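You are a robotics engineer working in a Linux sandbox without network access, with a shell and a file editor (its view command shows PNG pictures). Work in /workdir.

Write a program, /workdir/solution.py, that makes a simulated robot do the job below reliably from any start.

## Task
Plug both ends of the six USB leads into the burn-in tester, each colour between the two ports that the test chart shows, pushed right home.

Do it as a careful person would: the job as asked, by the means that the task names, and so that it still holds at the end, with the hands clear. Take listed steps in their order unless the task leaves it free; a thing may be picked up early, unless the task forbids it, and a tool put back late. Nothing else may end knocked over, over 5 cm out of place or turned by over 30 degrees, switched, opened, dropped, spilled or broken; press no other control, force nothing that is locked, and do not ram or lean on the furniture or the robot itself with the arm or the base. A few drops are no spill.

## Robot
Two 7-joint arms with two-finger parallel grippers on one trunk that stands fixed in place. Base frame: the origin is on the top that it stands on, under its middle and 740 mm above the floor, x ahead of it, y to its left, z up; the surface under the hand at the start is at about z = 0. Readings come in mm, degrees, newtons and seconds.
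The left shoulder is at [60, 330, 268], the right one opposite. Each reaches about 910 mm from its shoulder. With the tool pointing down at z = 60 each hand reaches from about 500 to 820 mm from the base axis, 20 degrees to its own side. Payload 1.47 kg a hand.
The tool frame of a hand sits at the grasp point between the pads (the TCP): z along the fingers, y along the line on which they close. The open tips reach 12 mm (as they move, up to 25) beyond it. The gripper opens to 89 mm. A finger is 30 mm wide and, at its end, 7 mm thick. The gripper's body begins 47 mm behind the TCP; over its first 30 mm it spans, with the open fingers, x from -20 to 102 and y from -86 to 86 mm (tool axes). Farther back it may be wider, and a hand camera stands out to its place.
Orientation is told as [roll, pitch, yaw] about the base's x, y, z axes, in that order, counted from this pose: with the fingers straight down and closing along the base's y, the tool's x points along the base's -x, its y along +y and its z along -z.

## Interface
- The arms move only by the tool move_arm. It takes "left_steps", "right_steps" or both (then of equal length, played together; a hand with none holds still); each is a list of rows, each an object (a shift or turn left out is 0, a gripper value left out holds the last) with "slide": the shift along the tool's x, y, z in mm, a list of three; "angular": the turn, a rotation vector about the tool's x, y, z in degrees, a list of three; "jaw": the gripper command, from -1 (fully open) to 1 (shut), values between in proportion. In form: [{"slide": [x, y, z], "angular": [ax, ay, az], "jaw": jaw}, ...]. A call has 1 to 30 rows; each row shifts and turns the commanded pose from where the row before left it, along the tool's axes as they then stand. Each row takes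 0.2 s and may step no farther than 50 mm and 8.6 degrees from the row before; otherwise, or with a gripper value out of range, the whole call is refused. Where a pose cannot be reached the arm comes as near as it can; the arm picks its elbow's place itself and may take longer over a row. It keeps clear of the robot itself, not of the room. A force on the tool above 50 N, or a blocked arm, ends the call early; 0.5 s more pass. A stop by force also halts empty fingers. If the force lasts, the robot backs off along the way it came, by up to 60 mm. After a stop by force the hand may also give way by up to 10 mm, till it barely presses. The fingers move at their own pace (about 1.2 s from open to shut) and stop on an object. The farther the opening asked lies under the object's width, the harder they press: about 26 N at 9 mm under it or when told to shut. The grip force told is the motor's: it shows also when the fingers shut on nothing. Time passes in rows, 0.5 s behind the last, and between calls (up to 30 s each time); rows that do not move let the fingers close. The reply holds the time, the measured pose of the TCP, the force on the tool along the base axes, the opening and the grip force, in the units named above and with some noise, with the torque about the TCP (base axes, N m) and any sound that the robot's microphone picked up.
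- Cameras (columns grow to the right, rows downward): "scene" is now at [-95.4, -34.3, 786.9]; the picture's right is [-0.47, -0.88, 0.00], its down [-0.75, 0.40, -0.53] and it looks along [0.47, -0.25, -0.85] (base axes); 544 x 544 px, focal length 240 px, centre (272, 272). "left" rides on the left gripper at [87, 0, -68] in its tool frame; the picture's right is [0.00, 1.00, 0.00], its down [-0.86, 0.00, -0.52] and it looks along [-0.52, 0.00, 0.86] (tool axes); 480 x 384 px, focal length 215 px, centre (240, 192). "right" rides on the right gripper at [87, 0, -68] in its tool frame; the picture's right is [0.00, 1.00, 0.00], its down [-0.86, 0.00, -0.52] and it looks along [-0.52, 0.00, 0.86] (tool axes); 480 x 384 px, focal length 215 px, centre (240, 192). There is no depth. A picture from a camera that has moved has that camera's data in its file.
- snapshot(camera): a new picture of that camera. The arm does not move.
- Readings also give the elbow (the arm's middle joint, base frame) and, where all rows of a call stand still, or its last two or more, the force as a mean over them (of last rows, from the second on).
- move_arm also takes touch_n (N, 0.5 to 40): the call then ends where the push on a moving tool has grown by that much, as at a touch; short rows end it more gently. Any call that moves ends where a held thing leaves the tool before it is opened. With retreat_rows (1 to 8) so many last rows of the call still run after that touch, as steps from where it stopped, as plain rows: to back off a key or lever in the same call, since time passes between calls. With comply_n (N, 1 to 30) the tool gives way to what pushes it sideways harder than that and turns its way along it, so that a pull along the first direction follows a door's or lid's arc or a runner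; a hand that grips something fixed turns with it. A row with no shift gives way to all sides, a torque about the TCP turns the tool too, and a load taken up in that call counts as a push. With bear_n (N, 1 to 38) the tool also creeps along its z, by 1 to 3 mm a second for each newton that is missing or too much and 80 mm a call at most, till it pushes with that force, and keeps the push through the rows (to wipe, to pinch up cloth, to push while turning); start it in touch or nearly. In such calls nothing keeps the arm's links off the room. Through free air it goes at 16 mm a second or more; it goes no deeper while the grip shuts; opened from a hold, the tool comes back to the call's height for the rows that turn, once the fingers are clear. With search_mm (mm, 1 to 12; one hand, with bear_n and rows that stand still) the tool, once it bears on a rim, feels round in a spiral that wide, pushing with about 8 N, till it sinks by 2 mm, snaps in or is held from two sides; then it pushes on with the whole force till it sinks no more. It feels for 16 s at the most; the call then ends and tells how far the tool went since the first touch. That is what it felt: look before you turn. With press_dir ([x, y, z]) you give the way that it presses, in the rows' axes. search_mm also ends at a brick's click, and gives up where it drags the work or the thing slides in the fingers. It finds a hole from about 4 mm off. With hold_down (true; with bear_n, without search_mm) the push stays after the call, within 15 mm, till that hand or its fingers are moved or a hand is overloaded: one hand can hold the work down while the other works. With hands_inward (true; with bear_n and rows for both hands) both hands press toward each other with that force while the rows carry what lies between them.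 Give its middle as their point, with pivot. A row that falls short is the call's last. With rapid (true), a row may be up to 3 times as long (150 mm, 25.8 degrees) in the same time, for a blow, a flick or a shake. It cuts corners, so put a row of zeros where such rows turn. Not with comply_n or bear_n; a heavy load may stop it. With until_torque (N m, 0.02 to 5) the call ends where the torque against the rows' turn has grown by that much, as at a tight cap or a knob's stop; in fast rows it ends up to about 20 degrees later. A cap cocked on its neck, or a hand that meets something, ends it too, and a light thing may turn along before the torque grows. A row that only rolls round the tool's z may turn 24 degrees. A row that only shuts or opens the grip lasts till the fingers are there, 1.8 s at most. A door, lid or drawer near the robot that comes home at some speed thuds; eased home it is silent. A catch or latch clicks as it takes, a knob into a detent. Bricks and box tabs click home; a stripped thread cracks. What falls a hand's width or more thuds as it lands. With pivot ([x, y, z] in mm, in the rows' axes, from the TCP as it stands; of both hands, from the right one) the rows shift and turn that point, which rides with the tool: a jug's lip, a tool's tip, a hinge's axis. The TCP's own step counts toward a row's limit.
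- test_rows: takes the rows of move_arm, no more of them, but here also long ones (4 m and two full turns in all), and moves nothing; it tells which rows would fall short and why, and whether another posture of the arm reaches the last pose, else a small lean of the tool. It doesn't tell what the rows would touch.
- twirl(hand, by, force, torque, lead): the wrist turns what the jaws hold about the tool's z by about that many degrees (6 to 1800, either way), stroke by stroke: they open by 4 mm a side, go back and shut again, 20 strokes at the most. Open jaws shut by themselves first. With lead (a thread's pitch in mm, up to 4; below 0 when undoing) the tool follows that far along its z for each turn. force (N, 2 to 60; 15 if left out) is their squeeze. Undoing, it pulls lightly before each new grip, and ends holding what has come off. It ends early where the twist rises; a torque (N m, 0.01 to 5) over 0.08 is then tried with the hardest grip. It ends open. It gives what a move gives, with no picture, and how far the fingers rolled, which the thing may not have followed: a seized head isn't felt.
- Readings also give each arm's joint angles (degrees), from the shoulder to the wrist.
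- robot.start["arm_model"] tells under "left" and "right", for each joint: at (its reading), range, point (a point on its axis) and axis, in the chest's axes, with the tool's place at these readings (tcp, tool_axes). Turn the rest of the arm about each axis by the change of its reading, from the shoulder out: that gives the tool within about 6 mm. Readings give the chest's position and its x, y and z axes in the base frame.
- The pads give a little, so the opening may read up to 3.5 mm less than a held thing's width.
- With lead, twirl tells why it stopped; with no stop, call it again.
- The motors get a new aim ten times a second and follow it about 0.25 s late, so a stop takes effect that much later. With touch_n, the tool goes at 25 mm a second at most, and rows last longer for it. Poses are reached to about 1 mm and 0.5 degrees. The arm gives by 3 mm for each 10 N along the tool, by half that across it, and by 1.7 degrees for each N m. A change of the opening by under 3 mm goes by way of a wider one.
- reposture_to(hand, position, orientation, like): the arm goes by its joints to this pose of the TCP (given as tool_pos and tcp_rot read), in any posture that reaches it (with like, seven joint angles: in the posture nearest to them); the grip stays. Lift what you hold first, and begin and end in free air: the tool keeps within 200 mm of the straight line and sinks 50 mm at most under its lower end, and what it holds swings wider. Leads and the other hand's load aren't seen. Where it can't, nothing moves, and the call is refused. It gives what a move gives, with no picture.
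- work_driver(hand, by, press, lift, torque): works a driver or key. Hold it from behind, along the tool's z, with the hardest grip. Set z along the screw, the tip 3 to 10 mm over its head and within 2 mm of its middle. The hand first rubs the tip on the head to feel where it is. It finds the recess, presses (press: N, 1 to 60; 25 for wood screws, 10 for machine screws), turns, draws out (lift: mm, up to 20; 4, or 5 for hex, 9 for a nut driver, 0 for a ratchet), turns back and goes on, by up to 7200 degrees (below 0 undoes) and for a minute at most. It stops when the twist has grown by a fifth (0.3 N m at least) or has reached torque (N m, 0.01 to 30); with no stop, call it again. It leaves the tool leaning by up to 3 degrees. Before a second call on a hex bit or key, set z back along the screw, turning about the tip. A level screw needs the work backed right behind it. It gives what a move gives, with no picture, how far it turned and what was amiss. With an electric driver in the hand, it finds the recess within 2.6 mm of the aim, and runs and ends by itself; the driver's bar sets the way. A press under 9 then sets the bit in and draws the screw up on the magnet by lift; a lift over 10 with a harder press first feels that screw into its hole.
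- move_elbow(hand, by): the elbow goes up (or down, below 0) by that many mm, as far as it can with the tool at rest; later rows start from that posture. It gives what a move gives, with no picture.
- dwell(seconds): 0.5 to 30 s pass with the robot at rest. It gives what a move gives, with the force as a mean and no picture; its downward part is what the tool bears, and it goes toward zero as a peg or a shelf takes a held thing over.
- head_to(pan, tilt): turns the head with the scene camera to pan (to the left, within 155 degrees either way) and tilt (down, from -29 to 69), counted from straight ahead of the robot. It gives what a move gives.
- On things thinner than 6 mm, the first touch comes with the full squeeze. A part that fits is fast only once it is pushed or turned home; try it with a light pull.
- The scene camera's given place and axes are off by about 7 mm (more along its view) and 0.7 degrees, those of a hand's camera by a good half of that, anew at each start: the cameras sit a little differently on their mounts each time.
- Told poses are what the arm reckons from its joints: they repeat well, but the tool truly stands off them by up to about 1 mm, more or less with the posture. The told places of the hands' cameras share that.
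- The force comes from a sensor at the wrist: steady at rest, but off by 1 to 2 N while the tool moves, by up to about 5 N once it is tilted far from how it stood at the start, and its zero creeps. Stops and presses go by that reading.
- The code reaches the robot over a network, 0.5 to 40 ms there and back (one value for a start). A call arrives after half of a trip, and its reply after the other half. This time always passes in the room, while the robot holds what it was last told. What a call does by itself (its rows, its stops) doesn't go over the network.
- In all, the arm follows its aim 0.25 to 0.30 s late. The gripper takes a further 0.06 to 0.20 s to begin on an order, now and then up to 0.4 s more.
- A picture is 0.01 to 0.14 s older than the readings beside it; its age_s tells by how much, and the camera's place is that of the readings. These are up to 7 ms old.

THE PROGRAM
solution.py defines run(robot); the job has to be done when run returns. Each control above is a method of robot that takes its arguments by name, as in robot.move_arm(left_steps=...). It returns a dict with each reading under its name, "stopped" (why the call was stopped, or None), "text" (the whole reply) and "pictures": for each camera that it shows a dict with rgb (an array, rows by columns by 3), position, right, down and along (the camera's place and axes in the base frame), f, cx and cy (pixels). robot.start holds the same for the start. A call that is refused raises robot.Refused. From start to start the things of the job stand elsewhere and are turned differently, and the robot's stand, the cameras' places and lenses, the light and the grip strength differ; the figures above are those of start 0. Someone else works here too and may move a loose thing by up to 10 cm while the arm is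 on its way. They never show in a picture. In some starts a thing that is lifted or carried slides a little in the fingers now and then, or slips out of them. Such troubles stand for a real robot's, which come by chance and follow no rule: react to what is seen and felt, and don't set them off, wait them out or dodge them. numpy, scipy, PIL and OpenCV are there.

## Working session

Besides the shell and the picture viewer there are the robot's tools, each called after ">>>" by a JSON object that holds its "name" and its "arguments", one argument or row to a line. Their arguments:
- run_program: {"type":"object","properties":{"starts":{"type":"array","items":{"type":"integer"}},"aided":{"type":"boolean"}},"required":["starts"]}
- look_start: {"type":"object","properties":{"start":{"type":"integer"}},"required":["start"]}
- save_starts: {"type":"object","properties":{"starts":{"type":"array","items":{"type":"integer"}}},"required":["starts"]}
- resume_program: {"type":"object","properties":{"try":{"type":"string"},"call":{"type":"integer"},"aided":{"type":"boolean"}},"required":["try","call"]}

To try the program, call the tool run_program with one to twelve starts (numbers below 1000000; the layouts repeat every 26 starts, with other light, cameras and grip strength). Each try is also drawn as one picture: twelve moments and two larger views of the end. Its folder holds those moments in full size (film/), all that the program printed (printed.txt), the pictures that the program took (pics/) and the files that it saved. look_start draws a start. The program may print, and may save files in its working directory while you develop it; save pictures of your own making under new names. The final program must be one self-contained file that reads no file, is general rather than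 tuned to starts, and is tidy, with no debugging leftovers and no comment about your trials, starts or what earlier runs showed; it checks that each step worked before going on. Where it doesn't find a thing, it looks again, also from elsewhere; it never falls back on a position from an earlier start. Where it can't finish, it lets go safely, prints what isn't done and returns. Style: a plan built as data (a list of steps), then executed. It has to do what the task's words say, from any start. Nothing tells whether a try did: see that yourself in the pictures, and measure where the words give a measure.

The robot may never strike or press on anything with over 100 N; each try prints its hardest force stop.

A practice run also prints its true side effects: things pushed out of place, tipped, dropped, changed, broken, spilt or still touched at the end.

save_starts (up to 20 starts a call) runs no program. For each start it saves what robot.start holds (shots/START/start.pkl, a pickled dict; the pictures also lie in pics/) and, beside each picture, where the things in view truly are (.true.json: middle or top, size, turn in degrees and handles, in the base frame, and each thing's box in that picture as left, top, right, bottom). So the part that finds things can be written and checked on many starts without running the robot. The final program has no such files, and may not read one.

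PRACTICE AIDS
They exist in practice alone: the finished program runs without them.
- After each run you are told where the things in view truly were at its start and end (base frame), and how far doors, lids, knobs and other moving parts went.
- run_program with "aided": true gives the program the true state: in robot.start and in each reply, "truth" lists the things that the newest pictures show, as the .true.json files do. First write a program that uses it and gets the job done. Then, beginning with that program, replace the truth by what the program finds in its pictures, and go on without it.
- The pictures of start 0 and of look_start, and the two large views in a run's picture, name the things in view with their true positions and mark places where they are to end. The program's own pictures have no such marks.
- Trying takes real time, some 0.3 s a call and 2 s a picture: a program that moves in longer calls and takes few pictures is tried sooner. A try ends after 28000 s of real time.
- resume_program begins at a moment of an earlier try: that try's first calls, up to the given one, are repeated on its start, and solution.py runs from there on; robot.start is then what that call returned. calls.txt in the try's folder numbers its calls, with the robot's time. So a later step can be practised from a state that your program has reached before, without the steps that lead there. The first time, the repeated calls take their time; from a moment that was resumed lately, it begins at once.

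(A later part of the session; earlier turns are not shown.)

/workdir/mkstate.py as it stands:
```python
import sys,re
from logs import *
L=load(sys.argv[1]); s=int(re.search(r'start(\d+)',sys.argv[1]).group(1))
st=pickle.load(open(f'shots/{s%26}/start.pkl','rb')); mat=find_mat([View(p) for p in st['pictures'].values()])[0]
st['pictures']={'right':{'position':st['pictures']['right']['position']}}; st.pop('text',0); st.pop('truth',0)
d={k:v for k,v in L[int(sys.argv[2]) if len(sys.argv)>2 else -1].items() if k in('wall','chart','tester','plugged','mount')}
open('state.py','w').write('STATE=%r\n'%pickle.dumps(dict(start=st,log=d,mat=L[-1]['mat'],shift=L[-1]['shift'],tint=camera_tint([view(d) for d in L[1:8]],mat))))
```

```bash
cd /workdir && cat src/p9_plan.py src/p8a_tester.py src/p8b_drag.py harness.py
```

```text
# ---------------------------------------------------------------- the plan

MOST_SETBACKS = 6    # with one lead


@dataclass
class Step:
    text: str
    action: object
    arguments: tuple = ()
    work: Plugging = None    # the work that it is part of


def steps_of(work, *steps):
    return [Step(f"{work.colour} lead: {text}", *rest, work=work) for text, *rest in steps]


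def survey_steps(bench):
    return [Step("move the left arm aside", bench.left.get_ready),
            Step("find the tester", bench.find_tester),
            Step("measure the tester", bench.calibrate),
            Step("read the chart", bench.read_chart),
            Step("find the leads", bench.survey_leads)]


def fetch_steps(work):
    return steps_of(work, ("get the tester out of the way", work.make_way),
                    ("bring the slim plug within reach", work.bring_within_reach),
                    ("pick it up", work.pick_up),
                    ("give it to the left hand", work.give_to_left))


def wide_steps(work):
    return steps_of(work, ("take the hanging wide plug", work.take_wide),
                    ("bring the wide plug down", work.bring_wide_down),
                    ("push the wide plug home", work.push_home, (WIDE,)))


def slim_steps(work):
    return steps_of(work, ("take the slim plug back", work.take_slim),
                    ("push the slim plug home", work.push_home, (SLIM,)))


def recovery_steps(work):
    """After a mishap: the steps that finish a lead which the left hand still holds, or else get it back on the bench."""
    left, steps = work.left, []
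    if left.holds or work.seated or not work.in_right_hand:
        steps += steps_of(work, ("draw the right hand off", work.back_out))
    if left.holds and work.setbacks % 3:
        return steps + ([] if work.seated else wide_steps(work)) + slim_steps(work)
    if left.holds and not work.seated:
        steps += steps_of(work, ("take it from the left hand", work.take_back))
    steps += steps_of(work, ("move the left arm aside", left.park))
    if len(work.seated) == 1:
        steps += steps_of(work, ("measure the tester", work.bench.check_tester), ("unplug it", work.unplug, tuple(work.seated)))
    if len(work.seated) == 1 or left.holds or work.in_right_hand:
        steps += steps_of(work, ("lay it down", work.lay_down))
    return steps + steps_of(work, ("measure the tester", work.bench.check_tester))


def lead_order(bench, works):
    """The loose leads: the uncovered and the upper ones first, and from the tester outward."""
    waiting, order = [colour for colour in bench.loose if works[colour].setbacks < MOST_SETBACKS], []

    def rank(colour):
        lead = bench.leads.get(colour)
        if lead is None:
            return works[colour].setbacks // 2, 2, 0, 0
        others = [bench.leads[other] for other in waiting if other != colour and other in bench.leads]
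        hemmed_in = any(finger_room(upright_grips(lead.plug(SLIM))[0], 18, other.discs()) <= 0 for other in others)
        gap, along = lead.gap_to(bench.room.tester), bench.room.tester.into(lead.path.mean(0))[0]
        covered = gap <= works[colour].wanted_gap
        return works[colour].setbacks // 2, covered, sum(lead.lies_under(other) for other in others) + 1.5 * hemmed_in, -along if covered else gap

    while waiting:
        order.append(min(waiting, key=rank))
        waiting.remove(order[-1])
    return order


def check_ports(bench, works):
    """Looks whether the ports that should be filled are so."""
    views = bench.check_tester()
    empty = [tuple(place[:2]) for view in views for place in match_marks(view, bench.room.tester, 2)[0]]
    NOTE('empty', [place for place in empty if abs(place[1]) < 30])
    for work in works.values():
        missing = {kind for kind in work.seated if empty.count(work.port_place(kind)) > len(views) / 2}
        if missing:
            work.note_unplugged(*missing)
            raise Unplugged(work)


def job_steps(bench, works):
    steps = []
    for colour in lead_order(bench, works):
        steps += fetch_steps(works[colour]) + wide_steps(works[colour]) + slim_steps(works[colour])
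    return steps + [Step("put the tester back", put_tester_back, (bench,)), Step("check the ports", check_ports, (bench, works))]


def execute(plan, robot):
    """Does the steps, taking each off the plan. Gives what kept one from being done, or None."""
    while plan:
        TAG[0] = plan[0].text
        try:
            plan[0].action(*plan[0].arguments)
        except (Trouble, robot.Refused) as trouble:
            print(f"{plan[0].text}: {trouble}"[:130], robot.n)
            return trouble
        del plan[0]
    return None


def run(robot):
    robot = Spy(robot)
    bench = Bench(robot)
    works = {colour: Plugging(bench, colour) for colour in COLOURS}
    plan = survey_steps(bench)
    if all(execute(plan, robot) for _ in range(3)):
        print("Not done: no lead is plugged in.")
        return
    plan = job_steps(bench, works)
    for _ in range(20):
        trouble = execute(plan, robot)
        if trouble is None:
            break
        work = trouble.work if isinstance(trouble, Unplugged) else plan[0].work
        if work:
            work.note_setback(trouble)
        plan = (recovery_steps(work) if work else []) + job_steps(bench, works)
    for colour in bench.loose:
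        print(f"Not done: the {colour} lead is not plugged in at both ends.")
    if bench.home and bench.home.gap(bench.room.tester)[0] > 40:
        print("Not done: the tester is not back in its place.")
# ---------------------------------------------------------------- moving the tester
# It is too wide for a gripper, so the two shut hands squeeze its ends between them. To get it off a lead, the trailing
# hand raises its end a little while the other end slides. Pairs of values are for the left hand and the right one.

def raised_ends(bench, goal):
    start = bench.room.tester
    on_leads = any(lead.gap_to(start.part_way(goal, part)) < 5 for lead in bench.leads.values() for part in (0, 0.5, 1))
    return (start.into(goal.p)[0] * np.array([1, -1]) > 10) & on_leads


def end_grips(tester, ends, slants, gap):
    """The hands' poses beside the tester. A hand that raises an end stays below the top even if it slips."""
    *tilts, lean = slants
    depths = np.where(ends, 27, (34, 36 + lean / 4))
    halves = TESTER_SIZE[0] / 2 + gap + 5 * (np.array(tilts) < 17)    # upright, a finger touches with its thicker part
    left = tester @ Pose((-halves[0], 0, -depths[0]), turn(Y, -tilts[0]) @ hand_axes(90)) @ Pose((0, -6, -FINGER_REACH))
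    right = tester @ Pose((halves[1], 0, -depths[1]), turn(Y, tilts[1]) @ hand_axes(90, lean)) @ Pose((0, 6, -FINGER_REACH))
    return left @ LeftHand.GRIP.inverse(), right


def slide_ways(bench, goal):
    """The approaches for taking the tester to a pose; the detail is the hands' slants."""
    left, before, ends = bench.left, bench.room, raised_ends(bench, goal)
    for right_tilt, left_tilt, lean in product((20, 4), (20, 27, 42, 4), (-15, 0, -30)):
        slants = left_tilt, right_tilt, lean
        lefts, rights = zip(*(end_grips(tester, ends, slants, 14) for tester in (before.tester, goal)))
        bent = min(np.degrees(left.posture(pose)[3]) for pose in lefts) > 62
        if bent and before.takes_hand(lefts[0] @ left.GRIP, 0) and replace(before, tester=goal).takes_hand(lefts[1] @ left.GRIP, 0):
            yield Approach(rights[0].shifted(220 * Z), [
                ([rights[0]], before),
                ([rights[0]], replace(before, other_arm=left.shape(*left.way_down(lefts[0])))),
                ([rights[1]], replace(before, tester=None)),
                ([rights[1]], replace(before, tester=goal, other_arm=left.shape(*left.way_down(lefts[1])))),
                ([rights[1].shifted(220 * Z)], replace(before, tester=goal))], slants)


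class Squeeze:
    """Both hands at the tester's ends."""

    def __init__(self, bench, ends):
        self.arm, self.left, self.ends, self.newtons = bench.arm, bench.left, ends, 30 if ends.any() else 26
        self.start, self.unloaded = self.places, np.array([self.left.force, self.arm.force])
        self.along, self.span = bench.room.tester.R[:, 0], None

    @property
    def places(self):
        return np.array([self.arm.reply[side + "_tool_pos"] for side in ("left", "right")])

    @property
    def forces(self):
        return np.array([self.left.force, self.arm.force]) - self.unloaded

    def _move(self, rows, **options):
        steps = {side + "_steps": [{"slide": (row[i] @ read_pose(self.arm.reply, side).R).tolist()} for row in rows]
                 for i, side in enumerate(("left", "right"))}
        return self.arm.note(self.arm.robot.move_arm(**steps, **options))

    def _bear(self, rows):
        stopped = self._move(rows, bear_n=self.newtons, hands_inward=True)
        span = (self.places[1] - self.places[0]) @ self.along
        self.span = self.span or span
        NOTE(' ', (self.places - self.start)[:, 2].round(), -self.forces[:, 2].round(), (self.forces @ self.along).round(), '%.1f' % (span - self.span), stopped or '')
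        if stopped or span < self.span - 8:
            raise Trouble("the hands lost the tester")

    def level(self):
        """Moves each hand up or down so that it neither lifts the tester nor leans on it."""
        self._bear([np.outer(np.clip(self.forces[:, 2], -10, 10) * (0.2, 0.1), Z)] * 4)

    def take_hold(self):
        self._bear([np.outer((self.newtons / 40, 0), Z)] * 12)    # the left hand sags as it pushes
        self.level()

    def slide(self, shift):
        """The trailing hand has grip enough to raise its end only while it pushes, so it pushes first and last."""
        reach = self.places[0] - self.left.model.base
        sag = 0.0013 * self.newtons * (norm(reach + shift) - norm(reach))
        rows, slow = np.arange(31), min(0.5, 14 / norm(shift))
        done = slow * np.interp(rows, (0, 3, 8, 25, 30), (0, 0.45, 0.75, 0.85, 1)) + (1 - slow) * (1 - np.cos(np.pi * ramp(rows, 8, 26))) / 2
        up = np.interp(rows, (3, 8, 25, 30), (0, 1, 1, 0))
        self._bear([part * np.array([shift + sag * Z, shift]) + rise * np.outer(self.ends * (28, 20), Z) for part, rise in np.diff([done, up]).T])
        self.level()

    def let_go(self):
        """Draws the hands apart till neither bears on anything."""
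        self._move([self.newtons / 4 * np.array([-0.5 * self.along - 0.2 * Z, 0.3 * self.along])] * 4)
        for _ in range(4):
            pressing = np.abs(self.forces @ self.along).max() > 3
            self._move([np.outer((-3, 3), self.along)] * 2)
            if not pressing:
                break
        self.arm.aim, self.left.aim = self.arm.pose, self.left.pose


def slide_tester(bench, goal, ends):
    """With the hands at the tester's ends: takes it to the goal and lets go."""
    squeeze, start = Squeeze(bench, ends), bench.room.tester
    shift = (goal.p - start.p) * (1, 1, 0)
    stages = 1 + int(norm(shift) / 140)
    try:
        squeeze.take_hold()
        for stage in range(stages):
            squeeze.slide(shift * (stage + 1) / stages - (squeeze.places - squeeze.start).mean(0) * (1, 1, 0))
    finally:
        bench.room.tester = start.shifted((squeeze.places - squeeze.start).mean(0) * (1, 1, 0))
        squeeze.let_go()


def move_tester(bench, goal):
    """Takes the tester to a pose that is turned as its present one, and measures where it came to stand."""
    arm, left, start, ends = bench.arm, bench.left, bench.room.tester, raised_ends(bench, goal)
    arm.grip(0)
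    slants = arm.enter(slide_ways(bench, goal))
    beside, touching = (end_grips(start, ends, slants, gap) for gap in (14, 4))
    arm.move(beside[1].shifted(45 * Z))
    if arm.move(beside[1], mm=5, touch=6):
        raise Trouble("the hand met something beside the tester")
    bench.home, bench.stirred = bench.home or start, set(bench.loose)
    NOTE('slide', (goal.p - start.p).round(), ends, slants)
    try:
        left.come_down(beside[0])
        left.move_with_right(touching[0], [touching[1]] * 2, 5)
        slide_tester(bench, goal, ends)
    finally:
        left.park()
    arm.shift(220 * Z)
    bench.check_tester()
    NOTE('slid', goal.into(bench.room.tester.p), round(goal.gap(bench.room.tester)[1]))


def put_tester_back(bench):
    for _ in range(3):
        if bench.home is None or bench.home.gap(bench.room.tester)[0] < 20:
            return
        move_tester(bench, Pose(bench.home.p, bench.room.tester.R))
    raise Trouble("the tester is not back in its place")


# ---------------------------------------------------------------- drawing a lead within reach

def finger_room(grip, opening, discs):
    """How far some discs stay from the ground that the fingers sweep as they shut."""
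    tips = Pose(grip.out(FINGER_REACH * Z), turn(Z, heading(grip.R[:, 1]) + 90))
    half = np.array([FINGER_HALF_WIDTH, opening / 2 + 7])
    return (box_distance(tips.into(discs[:, :3])[:, :2], -half, half) - discs[:, 3]).min()


def upright_grips(plug):
    """The two upright grips on the rear of a lying slim plug, which leave its front to the left hand."""
    flat = Pose(plug.out(-15 * X), turn(Z, heading(plug.R[:, 0])))
    return [flat @ Pose((-9, 0, 23), hand_axes(facing)) for facing in (180, 0)]


def set_down_fingers(arm, grip):
    """Lowers the fingers till their tips are just clear of the bench."""
    arm.move(grip.shifted(16 * Z), mm=20, settle=2)
    if arm.move(grip.shifted(-2.5 * Z), mm=3, touch=3):
        arm.shift(1.5 * Z)
    else:
        arm.move(grip.shifted(-1 * Z))


def pinches(bench, colour):
    """The grips in which the arm can pinch a lead on the bench: (awkwardness, point of the path, pose, opening), the best first."""
    path, others, found = bench.leads[colour].path, bench.other_discs(colour), []
    for index in (1, *range(8, LEAD_POINTS - 8, 3), LEAD_POINTS - 2):
        along = unit(path[min(index + 3, LEAD_POINTS - 1)] - path[max(index - 3, 0)])
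        opening, rolls = (15.0, (0, 6, -6)) if 1 < index < LEAD_POINTS - 2 else (20.0 if index == 1 else 24.0, (0, 7, -7, 13, -13))
        for flip, lean, roll in product((0, 180), (0, -25, 25), rolls):
            axes = turn(along, roll) @ hand_axes(heading(along) + flip, lean)
            tip = path[index] * (1, 1, 0) + (opening / 2 + 7) * abs(np.sin(np.radians(roll))) * Z
            grip = Pose(tip - axes @ (-np.sign(lean) * FINGER_HALF_WIDTH, 0, FINGER_REACH), axes)
            if finger_room(grip, opening, others) > 1:
                found.append((2.5 * index + 2 * abs(lean) + 0.6 * roll ** 2, index, grip, opening))
    margins = bench.arm.model.reaches([grip for _, _, grip, _ in found], bench.room, 18)
    found = [(cost + 3 * max(10 - margin, 0), *rest) for (cost, *rest), margin in zip(found, margins) if margin > 0]
    return sorted(found, key=lambda pinch: pinch[0])


def remoteness(bench, colour, failed):
    """A function that tells how far a place of the slim plug is from those where it can be picked up (below 0: among them)."""
    step, others, axes = 25.0, bench.other_discs(colour), bench.leads[colour].plug(SLIM).R
    points = bench.mat + grid(np.arange(-250, 126, step), np.arange(-275, 276, step), 3.0)
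    good = (norm(points - bench.arm.model.base) > 205) & (norm(points[:, :, None] - failed).min(2) > 35)
    grips = [grip for point in points[good] for angle in (-20, 20) for grip in upright_grips(Pose(point, axes @ turn(Z, angle)) @ Pose(11 * X))]
    fits = (bench.arm.model.reaches(grips, bench.room, OPEN) > 4) & [finger_room(grip, OPEN, others) > 4 for grip in grips]
    good[good] = fits.reshape(-1, 2, 2).any(2).all(1)
    good = np.pad(good, 6)
    field = step * (ndimage.distance_transform_edt(~good) - np.minimum(ndimage.distance_transform_edt(good), 1.5) + good - 0.5)
    return lambda place: ndimage.map_coordinates(field, (place - points[0, 0])[1::-1, None] / step + 6, order=1, mode="nearest")[0]


def drag_plans(bench, lead, pinch, remote, farthest):
    """The cheapest ways of drawing a lead from one pinch: (cost, grip, shift, opening, the lead afterwards)."""
    (awkwardness, index, grip, opening), room, plans = pinch, bench.room, []
    for shift in grid(*[np.arange(-200, 201, 20.0)] * 2).reshape(-1, 3):
        if 15 < norm(shift) < farthest:
            after = lead.dragged(index, shift)
            gaps = np.minimum.reduce([room.distance(after.path), norm(after.path - bench.arm.model.base) - 65, after.path[:, 0] - 20])
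            crowding = np.maximum(20 - gaps[[0, -1]], 0).sum() + max(6 - gaps.min(), 0)
            plans.append((awkwardness + 0.6 * norm(shift) + 5 * remote(after.path[0]) + 2.5 * crowding, grip, shift, opening, after))
    plans = [plan for plan in sorted(plans, key=lambda plan: plan[0])[:120]
             if all(room.takes_hand(grip.shifted(part * plan[2]), opening) for part in (1, 0.25, 0.5, 0.75))][:40]
    margins = bench.arm.model.reaches([grip.shifted(plan[2]) for plan in plans], room, OPEN)
    return [plan for plan, margin in zip(plans, margins) if margin > 2][:3]


def drag_ways(bench, colour, failed):
    """The approaches for drawing a lead so that its slim plug can be picked up: in one go, or else a part of the way."""
    remote, possible = remoteness(bench, colour, failed), pinches(bench, colour)
    for count, spacing, farthest in ((10, 6, 210), (36, 1, 110)):
        tried = []
        for pinch in possible:
            if not any(abs(pinch[1] - index) < spacing and pinch[2].gap(grip)[1] < 20 for _, index, grip, _ in tried):
                tried.append(pinch)
        plans = [plan for pinch in tried[:count] for plan in drag_plans(bench, bench.leads[colour], pinch, remote, farthest)]
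        for _, grip, shift, opening, after in sorted(plans, key=lambda plan: plan[0]):
            yield Approach(grip.shifted(70 * Z), [([grip, grip.shifted(shift), grip.shifted(shift + 90 * Z)], bench.room)], (grip, shift, opening, after))


def drag(bench, colour, failed):
    """Draws a lead away from some places at which its slim plug could not be picked up."""
    arm = bench.arm
    arm.grip(18)
    grip, shift, opening, after = arm.enter(drag_ways(bench, colour, failed))
    bench.stirred = set(bench.loose)
    arm.grip(opening)
    set_down_fingers(arm, grip)
    arm.grip(0)
    NOTE(colour, 'drag', arm.opening, grip.p.round(), grip.R[:, 2], shift, '->', after.path[0].round(), 'call', arm.robot.n)
    low = arm.aim
    caught = arm.move(low.shifted(10 * Z), low.shifted(shift + 10 * Z), low.shifted(shift + 2 * Z), mm=8, touch=6)
    arm.grip(opening + 4)
    arm.shift(90 * Z)
    bench.leads[colour] = after
    if caught:
        raise Caught("the lead is caught")


import pickle, time, traceback
np.set_printoptions(precision=1, suppress=True, linewidth=200)
LOG=[]; TRUTH={}; TAG=['']
class Spy:
    def __init__(s, r): s.r=r; s.start=r.start; s.Refused=r.Refused; s.note(r.start); s.t=0
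    def note(s, d):
        for t in d.get('truth',[]) or []: TRUTH[t['name']]=t
        s.t=d.get('time_s',getattr(s,'t',0))
    def __getattr__(s, n):
        f=getattr(s.r,n)
        def g(**k):
            d=f(**k); s.note(d); s.last=d; s.n=s.__dict__.get('n',0)+1
            if 'right_tool_pos' in d:
                with open('trace.txt','a') as o: print(s.n,round(s.t,1),TAG[0],n,{a:(len(b) if 'steps' in a else np.round(np.float64(b),1).tolist()) for a,b in k.items() if a not in('hand','press_dir')},'->',d['right_tool_pos'],d['right_tcp_rot'],'q',[round(a) for a in d['right_joint angles']],'F',d.get('right_mean force',d['right_wrist_force']),'w',d['right_width'],*(('L',d['left_tool_pos'],d['left_wrist_force'],d['left_width'],[round(a) for a in d['left_joint angles']]) if 'left_steps' in k or k.get('hand')=='left' else ()),d.get('heard',''),d.get('stopped') or '',{a:b for a,b in d.items() if not a.startswith(('left','right','chest','head','text','truth','pictures','time_s','stopped','heard'))} or '',file=o)
            if d.get('stopped') and 'as much as was asked' not in d['stopped'] and 'search_mm' not in k: print('  STOP',round(s.t),n,d['stopped'][:150],d.get('right_tool_pos'),[round(a) for a in d.get('right_joint angles',[])],d.get('right_wrist_force'))
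            if n=='reposture_to' and np.abs(np.array(d[k['hand']+'_joint angles'])-k['like']).max()>25: print('  REPOSTURE off',np.round(k['like']),np.round(d[k['hand']+'_joint angles']))
            return d
        return g
_look=Arm.look
def _logged(self):
    v=_look(self); d=self.robot.last
    room=self.room; P=lambda p:None if p is None else (p.p,p.R)
    LOG.append(dict(pictures={'right':dict(d['pictures']['right'],rgb=None)},truth=d.get('truth'),cam='right',tag=TAG[0]+' %d'%self.robot.t,reply={k:x for k,x in self.reply.items() if k.startswith('right')},
        shift=self.camera_shift,mount=self.mount,free=np.packbits(v.free>0),tester=P(room.tester),chart=P(room.chart),wall=room.wall_y,mat=room.mat,plugged=list(room.plugged)))
    v.index=len(LOG)-1
    with open('log.pkls','ab') as f: pickle.dump(LOG[-1],f)
    return v
Arm.look=_logged
def tr(*keys):
    for n,t in TRUTH.items():
        if any(k in n for k in keys) and 'lead' not in n: print('   T',n,t['centre'],t.get('yaw'),t.get('tilt'),t.get('foot_top_z'))
def resumed(robot):
    """Bench from an earlier run's log (embedded by mkstate.py)."""
    S=pickle.loads(STATE); robot=Spy(robot); now=robot.dwell(seconds=.5); robot.start=S['start']
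    b=Bench.__new__(Bench); b.robot=robot; d=S['log']
    b.room=Room(S['mat'],0.,Pose(*d['chart']),Pose(*d['tester']),d['plugged']); b.mat=S['mat']
    b.arm=Arm(robot,b.room); b.arm.reply=now; b.arm.aim=b.arm.pose; b.arm.mount=d['mount']
    b.left=LeftHand(b.arm); b.tint=S['tint']; b.arm.camera_shift=S['shift']; b.home=None; b.loose=list(COLOURS); b.leads={}; b.stirred=set(COLOURS)
    b.columns={(c,k):k.labels.index(l) for k,ls in ((WIDE,'123456'),(SLIM,'CAEBFD')) for c,l in zip(COLOURS,ls)}
    return b
def NOTE(*a):
    with open('notes.txt','a') as o: print(*a,file=o)
def ERR(c,k,P):
    g=TRUTH.pop(f'{c} {k.name} plug',None)
    return g and str(P.into(g['centre'])-(-(k.body[0]-k.shell[0])/2,0,0))+' t%s'%g.get('tilt')
SQ=[26]; PEEK=lambda arm:''
```

```bash
cd /workdir && cat src/p7_survey.py; cat runs/035_start119/printed.txt | head -40; cat runs/035_start119/notes.txt | tail -20
```

```text
# ---------------------------------------------------------------- getting to know the workplace

class Bench:
    """The workplace as the right hand's camera finds it."""

    def __init__(self, robot):
        self.robot = robot
        self.mat, _ = find_mat([View(picture) for picture in robot.start["pictures"].values()])
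        self.room = Room(self.mat, floor=60.0, chart=chart_pose(self.mat + 180 * X))
        self.arm = Arm(robot, self.room)
        self.left = LeftHand(self.arm)
        self.tint = None        # of the right hand's camera
        self.columns = None     # of the ports, by colour and kind of plug
        self.home = None        # where the tester belongs, once it has been moved
        self.loose = list(COLOURS)
        self.leads = {}         # how the loose leads were last seen to lie
        self.stirred = set(COLOURS)    # those that may have moved since

    def photograph(self, choices):
        """Takes pictures from the first of some series of poses that the arm has room for."""
        for poses in choices:
            try:
                self.arm.go(poses[0], (poses, replace(self.room, shy=True)))
            except NoWay:
                continue
            views = [self.arm.look()]
            for pose in poses[1:]:
                self.arm.move(pose, mm=48, settle=2)
                views.append(self.arm.look())
            return views
        raise NoWay("no room for the camera")

    def read_chart(self):
        for aside in (0, 60, -60):
            middle = self.room.chart.out((0, 170, 0))
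            view, = self.photograph([sight(middle, 300, 0, slant, aside)] for slant in (35, 20, 5))
            chart, score = find_chart(view, self.mat + 190 * X)
            self.columns = read_chart(view, chart) if score > 0.3 else None
            if self.columns:
                self.room.chart = chart
                return
        raise Trouble("the chart cannot be read")

    def find_tester(self):
        self.arm.grip(0)
        self.arm.shift(max(0, 390 - self.arm.aim.p[2]) * Z)
        for place in (self.mat, self.mat + 120 * Y, self.mat - 120 * Y):
            view, = self.photograph([sight(place, 400, 0, slant)] for slant in (-10, -25))
            tester, score = search_tester(view, place, 170, range(-150, -29, 3))
            if score > 0.4:
                self.room.tester, self.room.floor = tester, 0.0
                return
        raise Trouble("the tester is not to be seen")

    def calibrate(self):
        """Finds how the camera sits on the hand, from the tester's marks seen from several sides."""
        views = []
        for distance, facing, slant, aside in ((200, 0, -30, 0), (170, 0, 15, 0), (160, 50, -5, 40), (190, 90, -20, 0),
                                               (160, -50, -5, -40), (190, -90, -20, 0), (260, 0, -10, 0)):
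            try:
                views += self.photograph([[sight(self.room.tester.p, distance, facing, slant, aside)]])
            except NoWay:
                continue
        tester = self.room.tester
        for _ in range(2):
            tester, self.arm.mount, agree = fit_tester(views, tester, self.arm.mount)
        if agree < 40:
            raise Trouble("the tester's marks are not clear")
        self.room.tester, self.tint = tester, camera_tint(views, self.mat)

    def evidence(self, view, colour):
        view.bench = bench_pixels(view, self.room)
        return Evidence(view, likeness(view, colour, self.tint, 40))

    def survey_leads(self):
        views = []
        for offset in ((200, 170), (30, 170), (-150, 170), (-150, -170), (30, -170), (200, -170)):
            try:
                views += self.photograph([sight(self.mat + (*offset, 0), 320, 0, slant, aside)] for slant in (0, -15, -30, -40) for aside in (0, -60))
            except NoWay:
                continue
        self.track_tester(min(views, key=lambda view: norm(view.pose.p - self.room.tester.p)), 8)
        for view in views:
            view.bench = bench_pixels(view, self.room)
        self.leads, self.stirred = find_leads(views, self.loose, self.tint, self.room, self.leads), set()

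    def lead(self, colour):
        """A loose lead as it lies now."""
        if colour in self.stirred or colour not in self.leads:
            self.survey_leads()
        if colour not in self.leads:
            raise Trouble("the lead is not to be seen")
        return self.leads[colour]

    def other_discs(self, colour):
        return np.concatenate([[(0, 999, 0, 0)]] + [lead.discs() for other, lead in self.leads.items() if other != colour])

    def locate_slim(self, colour):
        """The pose of a loose lead's slim plug, from a close look."""
        lead = self.lead(colour)
        near = lead.path[0]
        evidence = [self.evidence(view, colour) for view in self.views_of(near, 170, (12, 30), 3)]
        self.track_tester(evidence[-1].view, 8)
        for reach in (30, 90):
            span = np.arange(-reach, reach + 1, 2.0)
            points = np.stack([grid(span + near[0], span + near[1], z) for z in np.arange(2, 30, 2.0)])
            plug, merit = find_lying_plug(evidence, SLIM, np.r_[plug_places(evidence, points, 3), [near]])
            other = find_lying_plug(evidence, WIDE, plug.out([-11 * X]))[1]
            NOTE(colour, 'lying', round(merit, 2), round(other, 2), ERR(colour, SLIM, plug), plug.R[2])
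            if other > max(0.4, merit + 0.03):
                self.leads[colour] = Lead(lead.path[::-1], lead.shown[::-1])
                raise Trouble("the slim plug is at the other end")
            if merit > 0.4:
                return plug
        raise Trouble("the slim plug is not where it was")

    def locate_hanging(self, colour, views, expected):
        if colour != "white":
            return find_hanging_plug([self.evidence(view, colour) for view in views], expected)
        return find_hanging_plug([Evidence(view, paleness(view, self.tint), 0.1) for view in views], expected)

    def track_tester(self, view, tolerance):
        """Checks in a picture that the tester stands where it did, and follows it if not. Tells whether it has moved."""
        known = self.room.tester
        tester, _, agree = fit_tester([view], known)
        if agree < 6:
            rough, score = search_tester(view, known.p, 110, heading(known.R[:, 0]) + np.arange(-30, 31, 3))
            tester, _, agree = fit_tester([view], rough)
        moved = agree >= 6 and norm(tester.out([(-95, 0, 0), (95, 0, 0)]) - known.out([(-95, 0, 0), (95, 0, 0)])).max() > tolerance
        self.room.tester = tester if moved else known
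        return moved

    def check_tester(self):
        """Measures anew where the tester stands."""
        for reach in (20, 170):
            known, views = self.room.tester, []
            for facings in ((0, 20, -20), (50, 80, 30), (-50, -80, -30)):
                try:
                    views += self.photograph([sight(known.p, far, facing, slant)] for far in (220, 300, 360) for facing in facings for slant in (-15, -30))
                except NoWay:
                    continue
            for view in views:
                rough, _ = search_tester(view, known.p, reach, heading(known.R[:, 0]) + np.arange(-30, 31, 3))
                tester, _, agree = fit_tester(views, rough)
                if agree >= 14:
                    self.room.tester = tester
                    return views
            self.find_tester()
        raise Trouble("the tester's marks are not clear")

    def views_of(self, target, distance, slants, count, height=FREE_HEIGHT):
        """Pictures of a place from several directions, at these angles from the vertical."""
        arm, shy, outward = self.arm, replace(self.room, shy=True), heading(target - self.arm.model.base)
        choices, views, taken = [], [], []
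        for slant, side in product(slants, range(0, 360, 30)):
            direction = turn(Z, outward + side) @ turn(Y, slant) @ Z
            if self.room.distance(target + np.outer(np.arange(20, distance, 10), direction)).min() < 5:
                continue
            for far, facing, lean in product((1, 1.3), (0, -35, 35, -70, 70), (0, -15, 15, -30)):
                axes = hand_axes(outward + facing, lean)
                right, down, along = -direction @ axes @ CAMERA_AXES
                pose = Pose(target + far * distance * direction - axes @ CAMERA_PLACE, axes)
                if abs(right) < 0.7 * along and -0.6 * along < down < 0.4 * abs(right) - 0.12 * along and shy.takes_hand(pose, arm.opening):
                    choices.append((pose, direction, 40 * far + abs(facing) / 10))

        def merit(choice):
            pose, direction, cost = choice
            return min([50] + [60 * norm(direction - other) for other in taken]) - cost - np.dot(arm.aim.gap(pose), (0.02, 0.1))

        while choices and len(views) < count:
            choices.sort(key=merit, reverse=True)
            chosen = next((choice for choice in choices[:40] if arm.grade(([choice[0]], shy)) >= 3), None)
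            try:
                if chosen:
                    arm.move(chosen[0], mm=48, settle=2)
                else:
                    chosen = choices[0]
                    arm.go(chosen[0], height=height, least=3)
            except (NoWay, FellShort):
                choices = [choice for choice in choices if norm(choice[0].p - chosen[0].p) > 25]
                continue
            views.append(arm.look())
            taken.append(chosen[1])
            choices = [choice for choice in choices if norm(choice[1] - chosen[1]) > 0.25]
        if len(views) < 2:
            raise NoWay("no room for the camera")
        return views


black lead: bring the slim plug within reach: the lead is caught 90
  STOP 216 reposture_to stopped (right hand): the arm was blocked; the commanded pose is now the measured one [204.9, -604.2, 280.2] [34, -30, -71, 114, 152, -78, 158] [-0.2, 0.5, 0.1]
yellow lead: pick it up: the arm was stopped (stopped (right hand): the arm was blocked; the commanded pose is now the measured on 143
  STOP 218 move_arm stopped in row 3 (right hand): the arm was blocked; the commanded pose is now the measured one [204.3, -603.4, 290.0] [34, -30, -70, 113, 152, -80, 157] [-0.2, 0.7, 0.2]
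yellow lead: draw the right hand off: the arm was stopped (stopped in row 3 (right hand): the arm was blocked; the commanded pose  145
  STOP 219 move_arm stopped in row 3 (right hand): the arm was blocked; the commanded pose is now the measured one [205.0, -602.9, 314.8] [34, -29, -69, 109, 153, -83, 156] [-0.3, 0.5, 0.1]
yellow lead: draw the right hand off: the arm was stopped (stopped in row 3 (right hand): the arm was blocked; the commanded pose  146
  STOP 220 move_arm stopped in row 3 (right hand): the arm was blocked; the commanded pose is now the measured one [205.4, -601.7, 332.9] [34, -28, -68, 106, 154, -86, 156] [-0.1, 0.5, 0.1]
yellow lead: draw the right hand off: the arm was stopped (stopped in row 3 (right hand): the arm was blocked; the commanded pose  147
  STOP 221 move_arm stopped in row 4 (right hand): the arm was blocked; the commanded pose is now the measured one [205.8, -601.3, 361.7] [35, -27, -68, 100, 155, -90, 154] [-0.3, 0.6, 0.3]
yellow lead: draw the right hand off: the arm was stopped (stopped in row 4 (right hand): the arm was blocked; the commanded pose  148
  STOP 222 move_arm stopped in row 2 (right hand): the arm was blocked; the commanded pose is now the measured one [206.1, -601.0, 364.0] [36, -27, -68, 100, 155, -90, 154] [-0.2, 0.4, 0.1]
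yellow lead: draw the right hand off: the arm was stopped (stopped in row 2 (right hand): the arm was blocked; the commanded pose  149
  STOP 223 move_arm stopped in row 2 (right hand): the arm was blocked; the commanded pose is now the measured one [206.6, -600.4, 367.8] [36, -27, -69, 99, 155, -91, 154] [-0.1, 0.3, -0.1]
yellow lead: draw the right hand off: the arm was stopped (stopped in row 2 (right hand): the arm was blocked; the commanded pose  150
  STOP 224 move_arm stopped in row 3 (right hand): the arm was blocked; the commanded pose is now the measured one [206.7, -599.5, 385.3] [37, -26, -69, 96, 156, -94, 153] [-0.5, 0.5, 0.0]
yellow lead: draw the right hand off: the arm was stopped (stopped in row 3 (right hand): the arm was blocked; the commanded pose  151
  STOP 225 move_arm stopped in row 2 (right hand): the arm was blocked; the commanded pose is now the measured one [206.7, -599.3, 386.5] [37, -26, -69, 96, 156, -94, 153] [-0.3, 0.5, 0.1]
yellow lead: draw the right hand off: the arm was stopped (stopped in row 2 (right hand): the arm was blocked; the commanded pose  152
  STOP 226 move_arm stopped in row 3 (right hand): the arm was blocked; the commanded pose is now the measured one [212.1, -592.2, 406.7] [32, -16, -72, 91, 164, -94, 143] [-0.3, 0.3, 1.4]
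yellow lead: draw the right hand off: the arm was stopped (stopped in row 3 (right hand): the arm was blocked; the commanded pose  153
  STOP 227 move_arm stopped in row 2 (right hand): the arm was blocked; the commanded pose is now the measured one [215.3, -589.0, 413.3] [28, -12, -72, 89, 168, -95, 138] [-0.1, 0.4, 0.0]
yellow lead: draw the right hand off: the arm was stopped (stopped in row 2 (right hand): the arm was blocked; the commanded pose  154
  STOP 228 move_arm stopped in row 2 (right hand): the arm was blocked (hand on something outside); the commanded pose is now the measured one [219.7, -584.4, 420.3] [9, -5, -61, 88, 175, -95, 130] [-0.2, 0.0, 0.0]
yellow lead: draw the right hand off: the arm was stopped (stopped in row 2 (right hand): the arm was blocked (hand on something o 155
yellow lead: draw the right hand off: the arm fell short of its way 156
yellow lead: draw the right hand off: the arm fell short of its way 157
yellow lead: draw the right hand off: the arm fell short of its way 158
yellow lead: draw the right hand off: the arm fell short of its way 159
yellow lead: draw the right hand off: the arm fell short of its way 160
yellow lead: draw the right hand off: the arm fell short of its way 161
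yellow lead: draw the right hand off: the arm fell short of its way 162
Not done: the red lead is not plugged in at both ends.
Not done: the yellow lead is not plugged in at both ends.
Not done: the green lead is not plugged in at both ends.
Not done: the blue lead is not plugged in at both ends.
Not done: the white lead is not plugged in at both ends.
Not done: the black lead is not plugged in at both ends.
black drag 0.0 [ 153. -439.   27.] [ 0.   0.1 -1. ] [ 100. -100.    0.] -> [ 194. -509.    4.] call 87
yellow lying 0.59 0.29 [ 1.9 -1.   2.4] t90 [ 0. -0.  1.]
```

```bash
cd /workdir && cat tt.sh; ./tt.sh 035_start119 125 160 260
```

```text
#!/bin/bash
# tt.sh RUN from to
awk -v a=$2 -v b=$3 '$1>=a && $1<=b' runs/$1/trace.txt | sed -E -e "s/^([0-9]+) [0-9.]+ .* (move_arm|reposture_to|dwell) /\1 \2 /; s/'position.*'like'/like/; s/'//g; s/([0-9])\.[0-9]+/\1/g; s/, /,/g; s/move_arm //; s/right_steps: /R/; s/left_steps: /L/; s/reposture_to/RP/; s/\{stops so far.*//" | cut -c1-${4:-170}
126 {R4} -> [204,-604,280] [-0,14,180] q [-93,-40,16,142,25,75,-87] F [-0,0,0] w 24   
127 RP {like: [-56,-43,5,147,16,67,-57]} -> [293,-533,280] [0,15,180] q [-55,-43,5,147,16,67,-56] F [0,0,0] w 24   
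128 {R4} -> [255,-523,233] [0,15,179] q [-56,-50,2,158,15,64,-60] F [-0,0,0] w 24   
130 {R6} -> [426,-523,233] [0,15,179] q [-51,-21,19,140,20,49,-44] F [0,0,0] w 24   
132 {R1} -> [425,-524,233] [0,15,179] q [-51,-21,19,140,20,49,-44] F [-0,0,0] w 22   
133 {R16} -> [97,-499,109] [0,-15,77] q [-91,-42,9,170,11,66,11] F [-0,0,0] w 22   
135 {R6} -> [-45,-467,109] [0,-15,77] q [-113,-42,-9,170,-12,66,-11] F [-0,0,0] w 22   
137 {R4} -> [17,-525,109] [0,-15,77] q [-101,-32,-1,165,-1,62,1] F [0,-0,0] w 22   
139 RP {like: [-64,-37,5,170,37,69,37]} -> [245,-421,122] [-3,-35,62] q [-63,-37,4,170,36,69,38] F [0,0,0] w 22   
140 RP {like: [-36,-32,-6,156,75,31,67]} -> [411,-559,272] [-17,-55,19] q [-36,-33,-7,156,75,31,67] F [-0,0,0] w 22   
141 RP {like: [-8,-28,-16,141,115,-6,96]} -> [433,-606,331] [49,-45,-84] q [-9,-29,-16,142,112,-6,99] F [0,0,-0] w 22   
142 RP {like: [18,-24,-26,127,154,-44,124]} -> [399,-473,294] [32,4,-119] q [21,-25,-28,128,152,-45,127] F [0,0,0] w 22   
143 RP {like: [35,-32,-70,114,149,-79,160]} -> [204,-604,280] [-0,0,174] q [34,-30,-71,114,152,-78,158] F [-0,0,0] w 22  stopped (right hand): the arm was blocked; the commanded pose is now the measured one {the right wrist leant on something,up to 26 N: ,stop
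144 {R1} -> [204,-604,280] [-0,0,174] q [34,-30,-71,114,152,-78,158] F [-0,0,0] w 24   
145 {R4} -> [204,-603,290] [-0,0,174] q [34,-30,-70,113,152,-80,157] F [-0,0,0] w 24  stopped in row 3 (right hand): the arm was blocked; the commanded pose is now the measured one {the right wrist leant on something,up to 17 N: ,stops so far: 2}
146 {R4} -> [205,-602,314] [-0,0,174] q [34,-29,-69,109,153,-83,156] F [-0,0,0] w 24  stopped in row 3 (right hand): the arm was blocked; the commanded pose is now the measured one {the right wrist leant on something,up to 19 N: ,stops so far: 3}
147 {R4} -> [205,-601,332] [-0,0,174] q [34,-28,-68,106,154,-86,156] F [-0,0,0] w 24  stopped in row 3 (right hand): the arm was blocked; the commanded pose is now the measured one {the right wrist leant on something,up to 26 N: ,stops so far: 4}
148 {R4} -> [205,-601,361] [-0,0,174] q [35,-27,-68,100,155,-90,154] F [-0,0,0] w 24  stopped in row 4 (right hand): the arm was blocked; the commanded pose is now the measured one {the right wrist leant on something,up to 21 N: ,stops so far: 5}
149 {R4} -> [206,-601,364] [-0,0,174] q [36,-27,-68,100,155,-90,154] F [-0,0,0] w 24  stopped in row 2 (right hand): the arm was blocked; the commanded pose is now the measured one {the right wrist leant on something,up to 16 N: ,stops so far: 6}
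150 {R4} -> [206,-600,367] [-0,0,174] q [36,-27,-69,99,155,-91,154] F [-0,0,-0] w 24  stopped in row 2 (right hand): the arm was blocked; the commanded pose is now the measured one {the right wrist leant on something,up to 27 N: ,stops so far: 7}
151 {R4} -> [206,-599,385] [-0,0,175] q [37,-26,-69,96,156,-94,153] F [-0,0,0] w 24  stopped in row 3 (right hand): the arm was blocked; the commanded pose is now the measured one {the right wrist leant on something,up to 27 N: ,stops so far: 8}
152 {R4} -> [206,-599,386] [-0,0,174] q [37,-26,-69,96,156,-94,153] F [-0,0,0] w 24  stopped in row 2 (right hand): the arm was blocked; the commanded pose is now the measured one {the right wrist leant on something,up to 16 N: ,stops so far: 9}
153 {R4} -> [212,-592,406] [0,-0,176] q [32,-16,-72,91,164,-94,143] F [-0,0,1] w 24  stopped in row 3 (right hand): the arm was blocked; the commanded pose is now the measured one {the right wrist leant on something,up to 59 N: ,hardest press of base,trunk or 
154 {R4} -> [215,-589,413] [0,-0,176] q [28,-12,-72,89,168,-95,138] F [-0,0,0] w 24  stopped in row 2 (right hand): the arm was blocked; the commanded pose is now the measured one {the right wrist leant on something,up to 26 N: ,hardest press of base,trunk or 
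155 {R4} -> [219,-584,420] [0,-0,178] q [9,-5,-61,88,175,-95,130] F [-0,0,0] w 24  stopped in row 2 (right hand): the arm was blocked (hand on something outside); the commanded pose is now the measured one {the right wrist leant on something,up to 50 N: ,harde
156 {R4} -> [219,-584,420] [0,-0,178] q [9,-5,-61,88,175,-95,130] F [-0,0,0] w 24   {the right wrist leant on something,up to 7 N: ,hardest press of base,trunk or arm so far: 59 N,stops so far: 12}
157 {R4} -> [219,-584,421] [0,-0,178] q [9,-6,-61,88,175,-95,130] F [-0,0,0] w 24   {hardest press of base,trunk or arm so far: 59 N,stops so far: 12}
158 {R4} -> [219,-584,422] [0,-0,178] q [9,-5,-61,88,175,-95,130] F [-0,0,0] w 24   {hardest press of base,trunk or arm so far: 59 N,stops so far: 12}
159 {R4} -> [219,-584,423] [0,-0,178] q [9,-5,-61,87,175,-95,130] F [-0,0,0] w 24   {hardest press of base,trunk or arm so far: 59 N,stops so far: 12}
160 {R4} -> [219,-584,424] [0,0,178] q [6,-5,-58,87,175,-95,130] F [-0,0,0] w 24   {hardest press of base,trunk or arm so far: 59 N,stops so far: 12}
```

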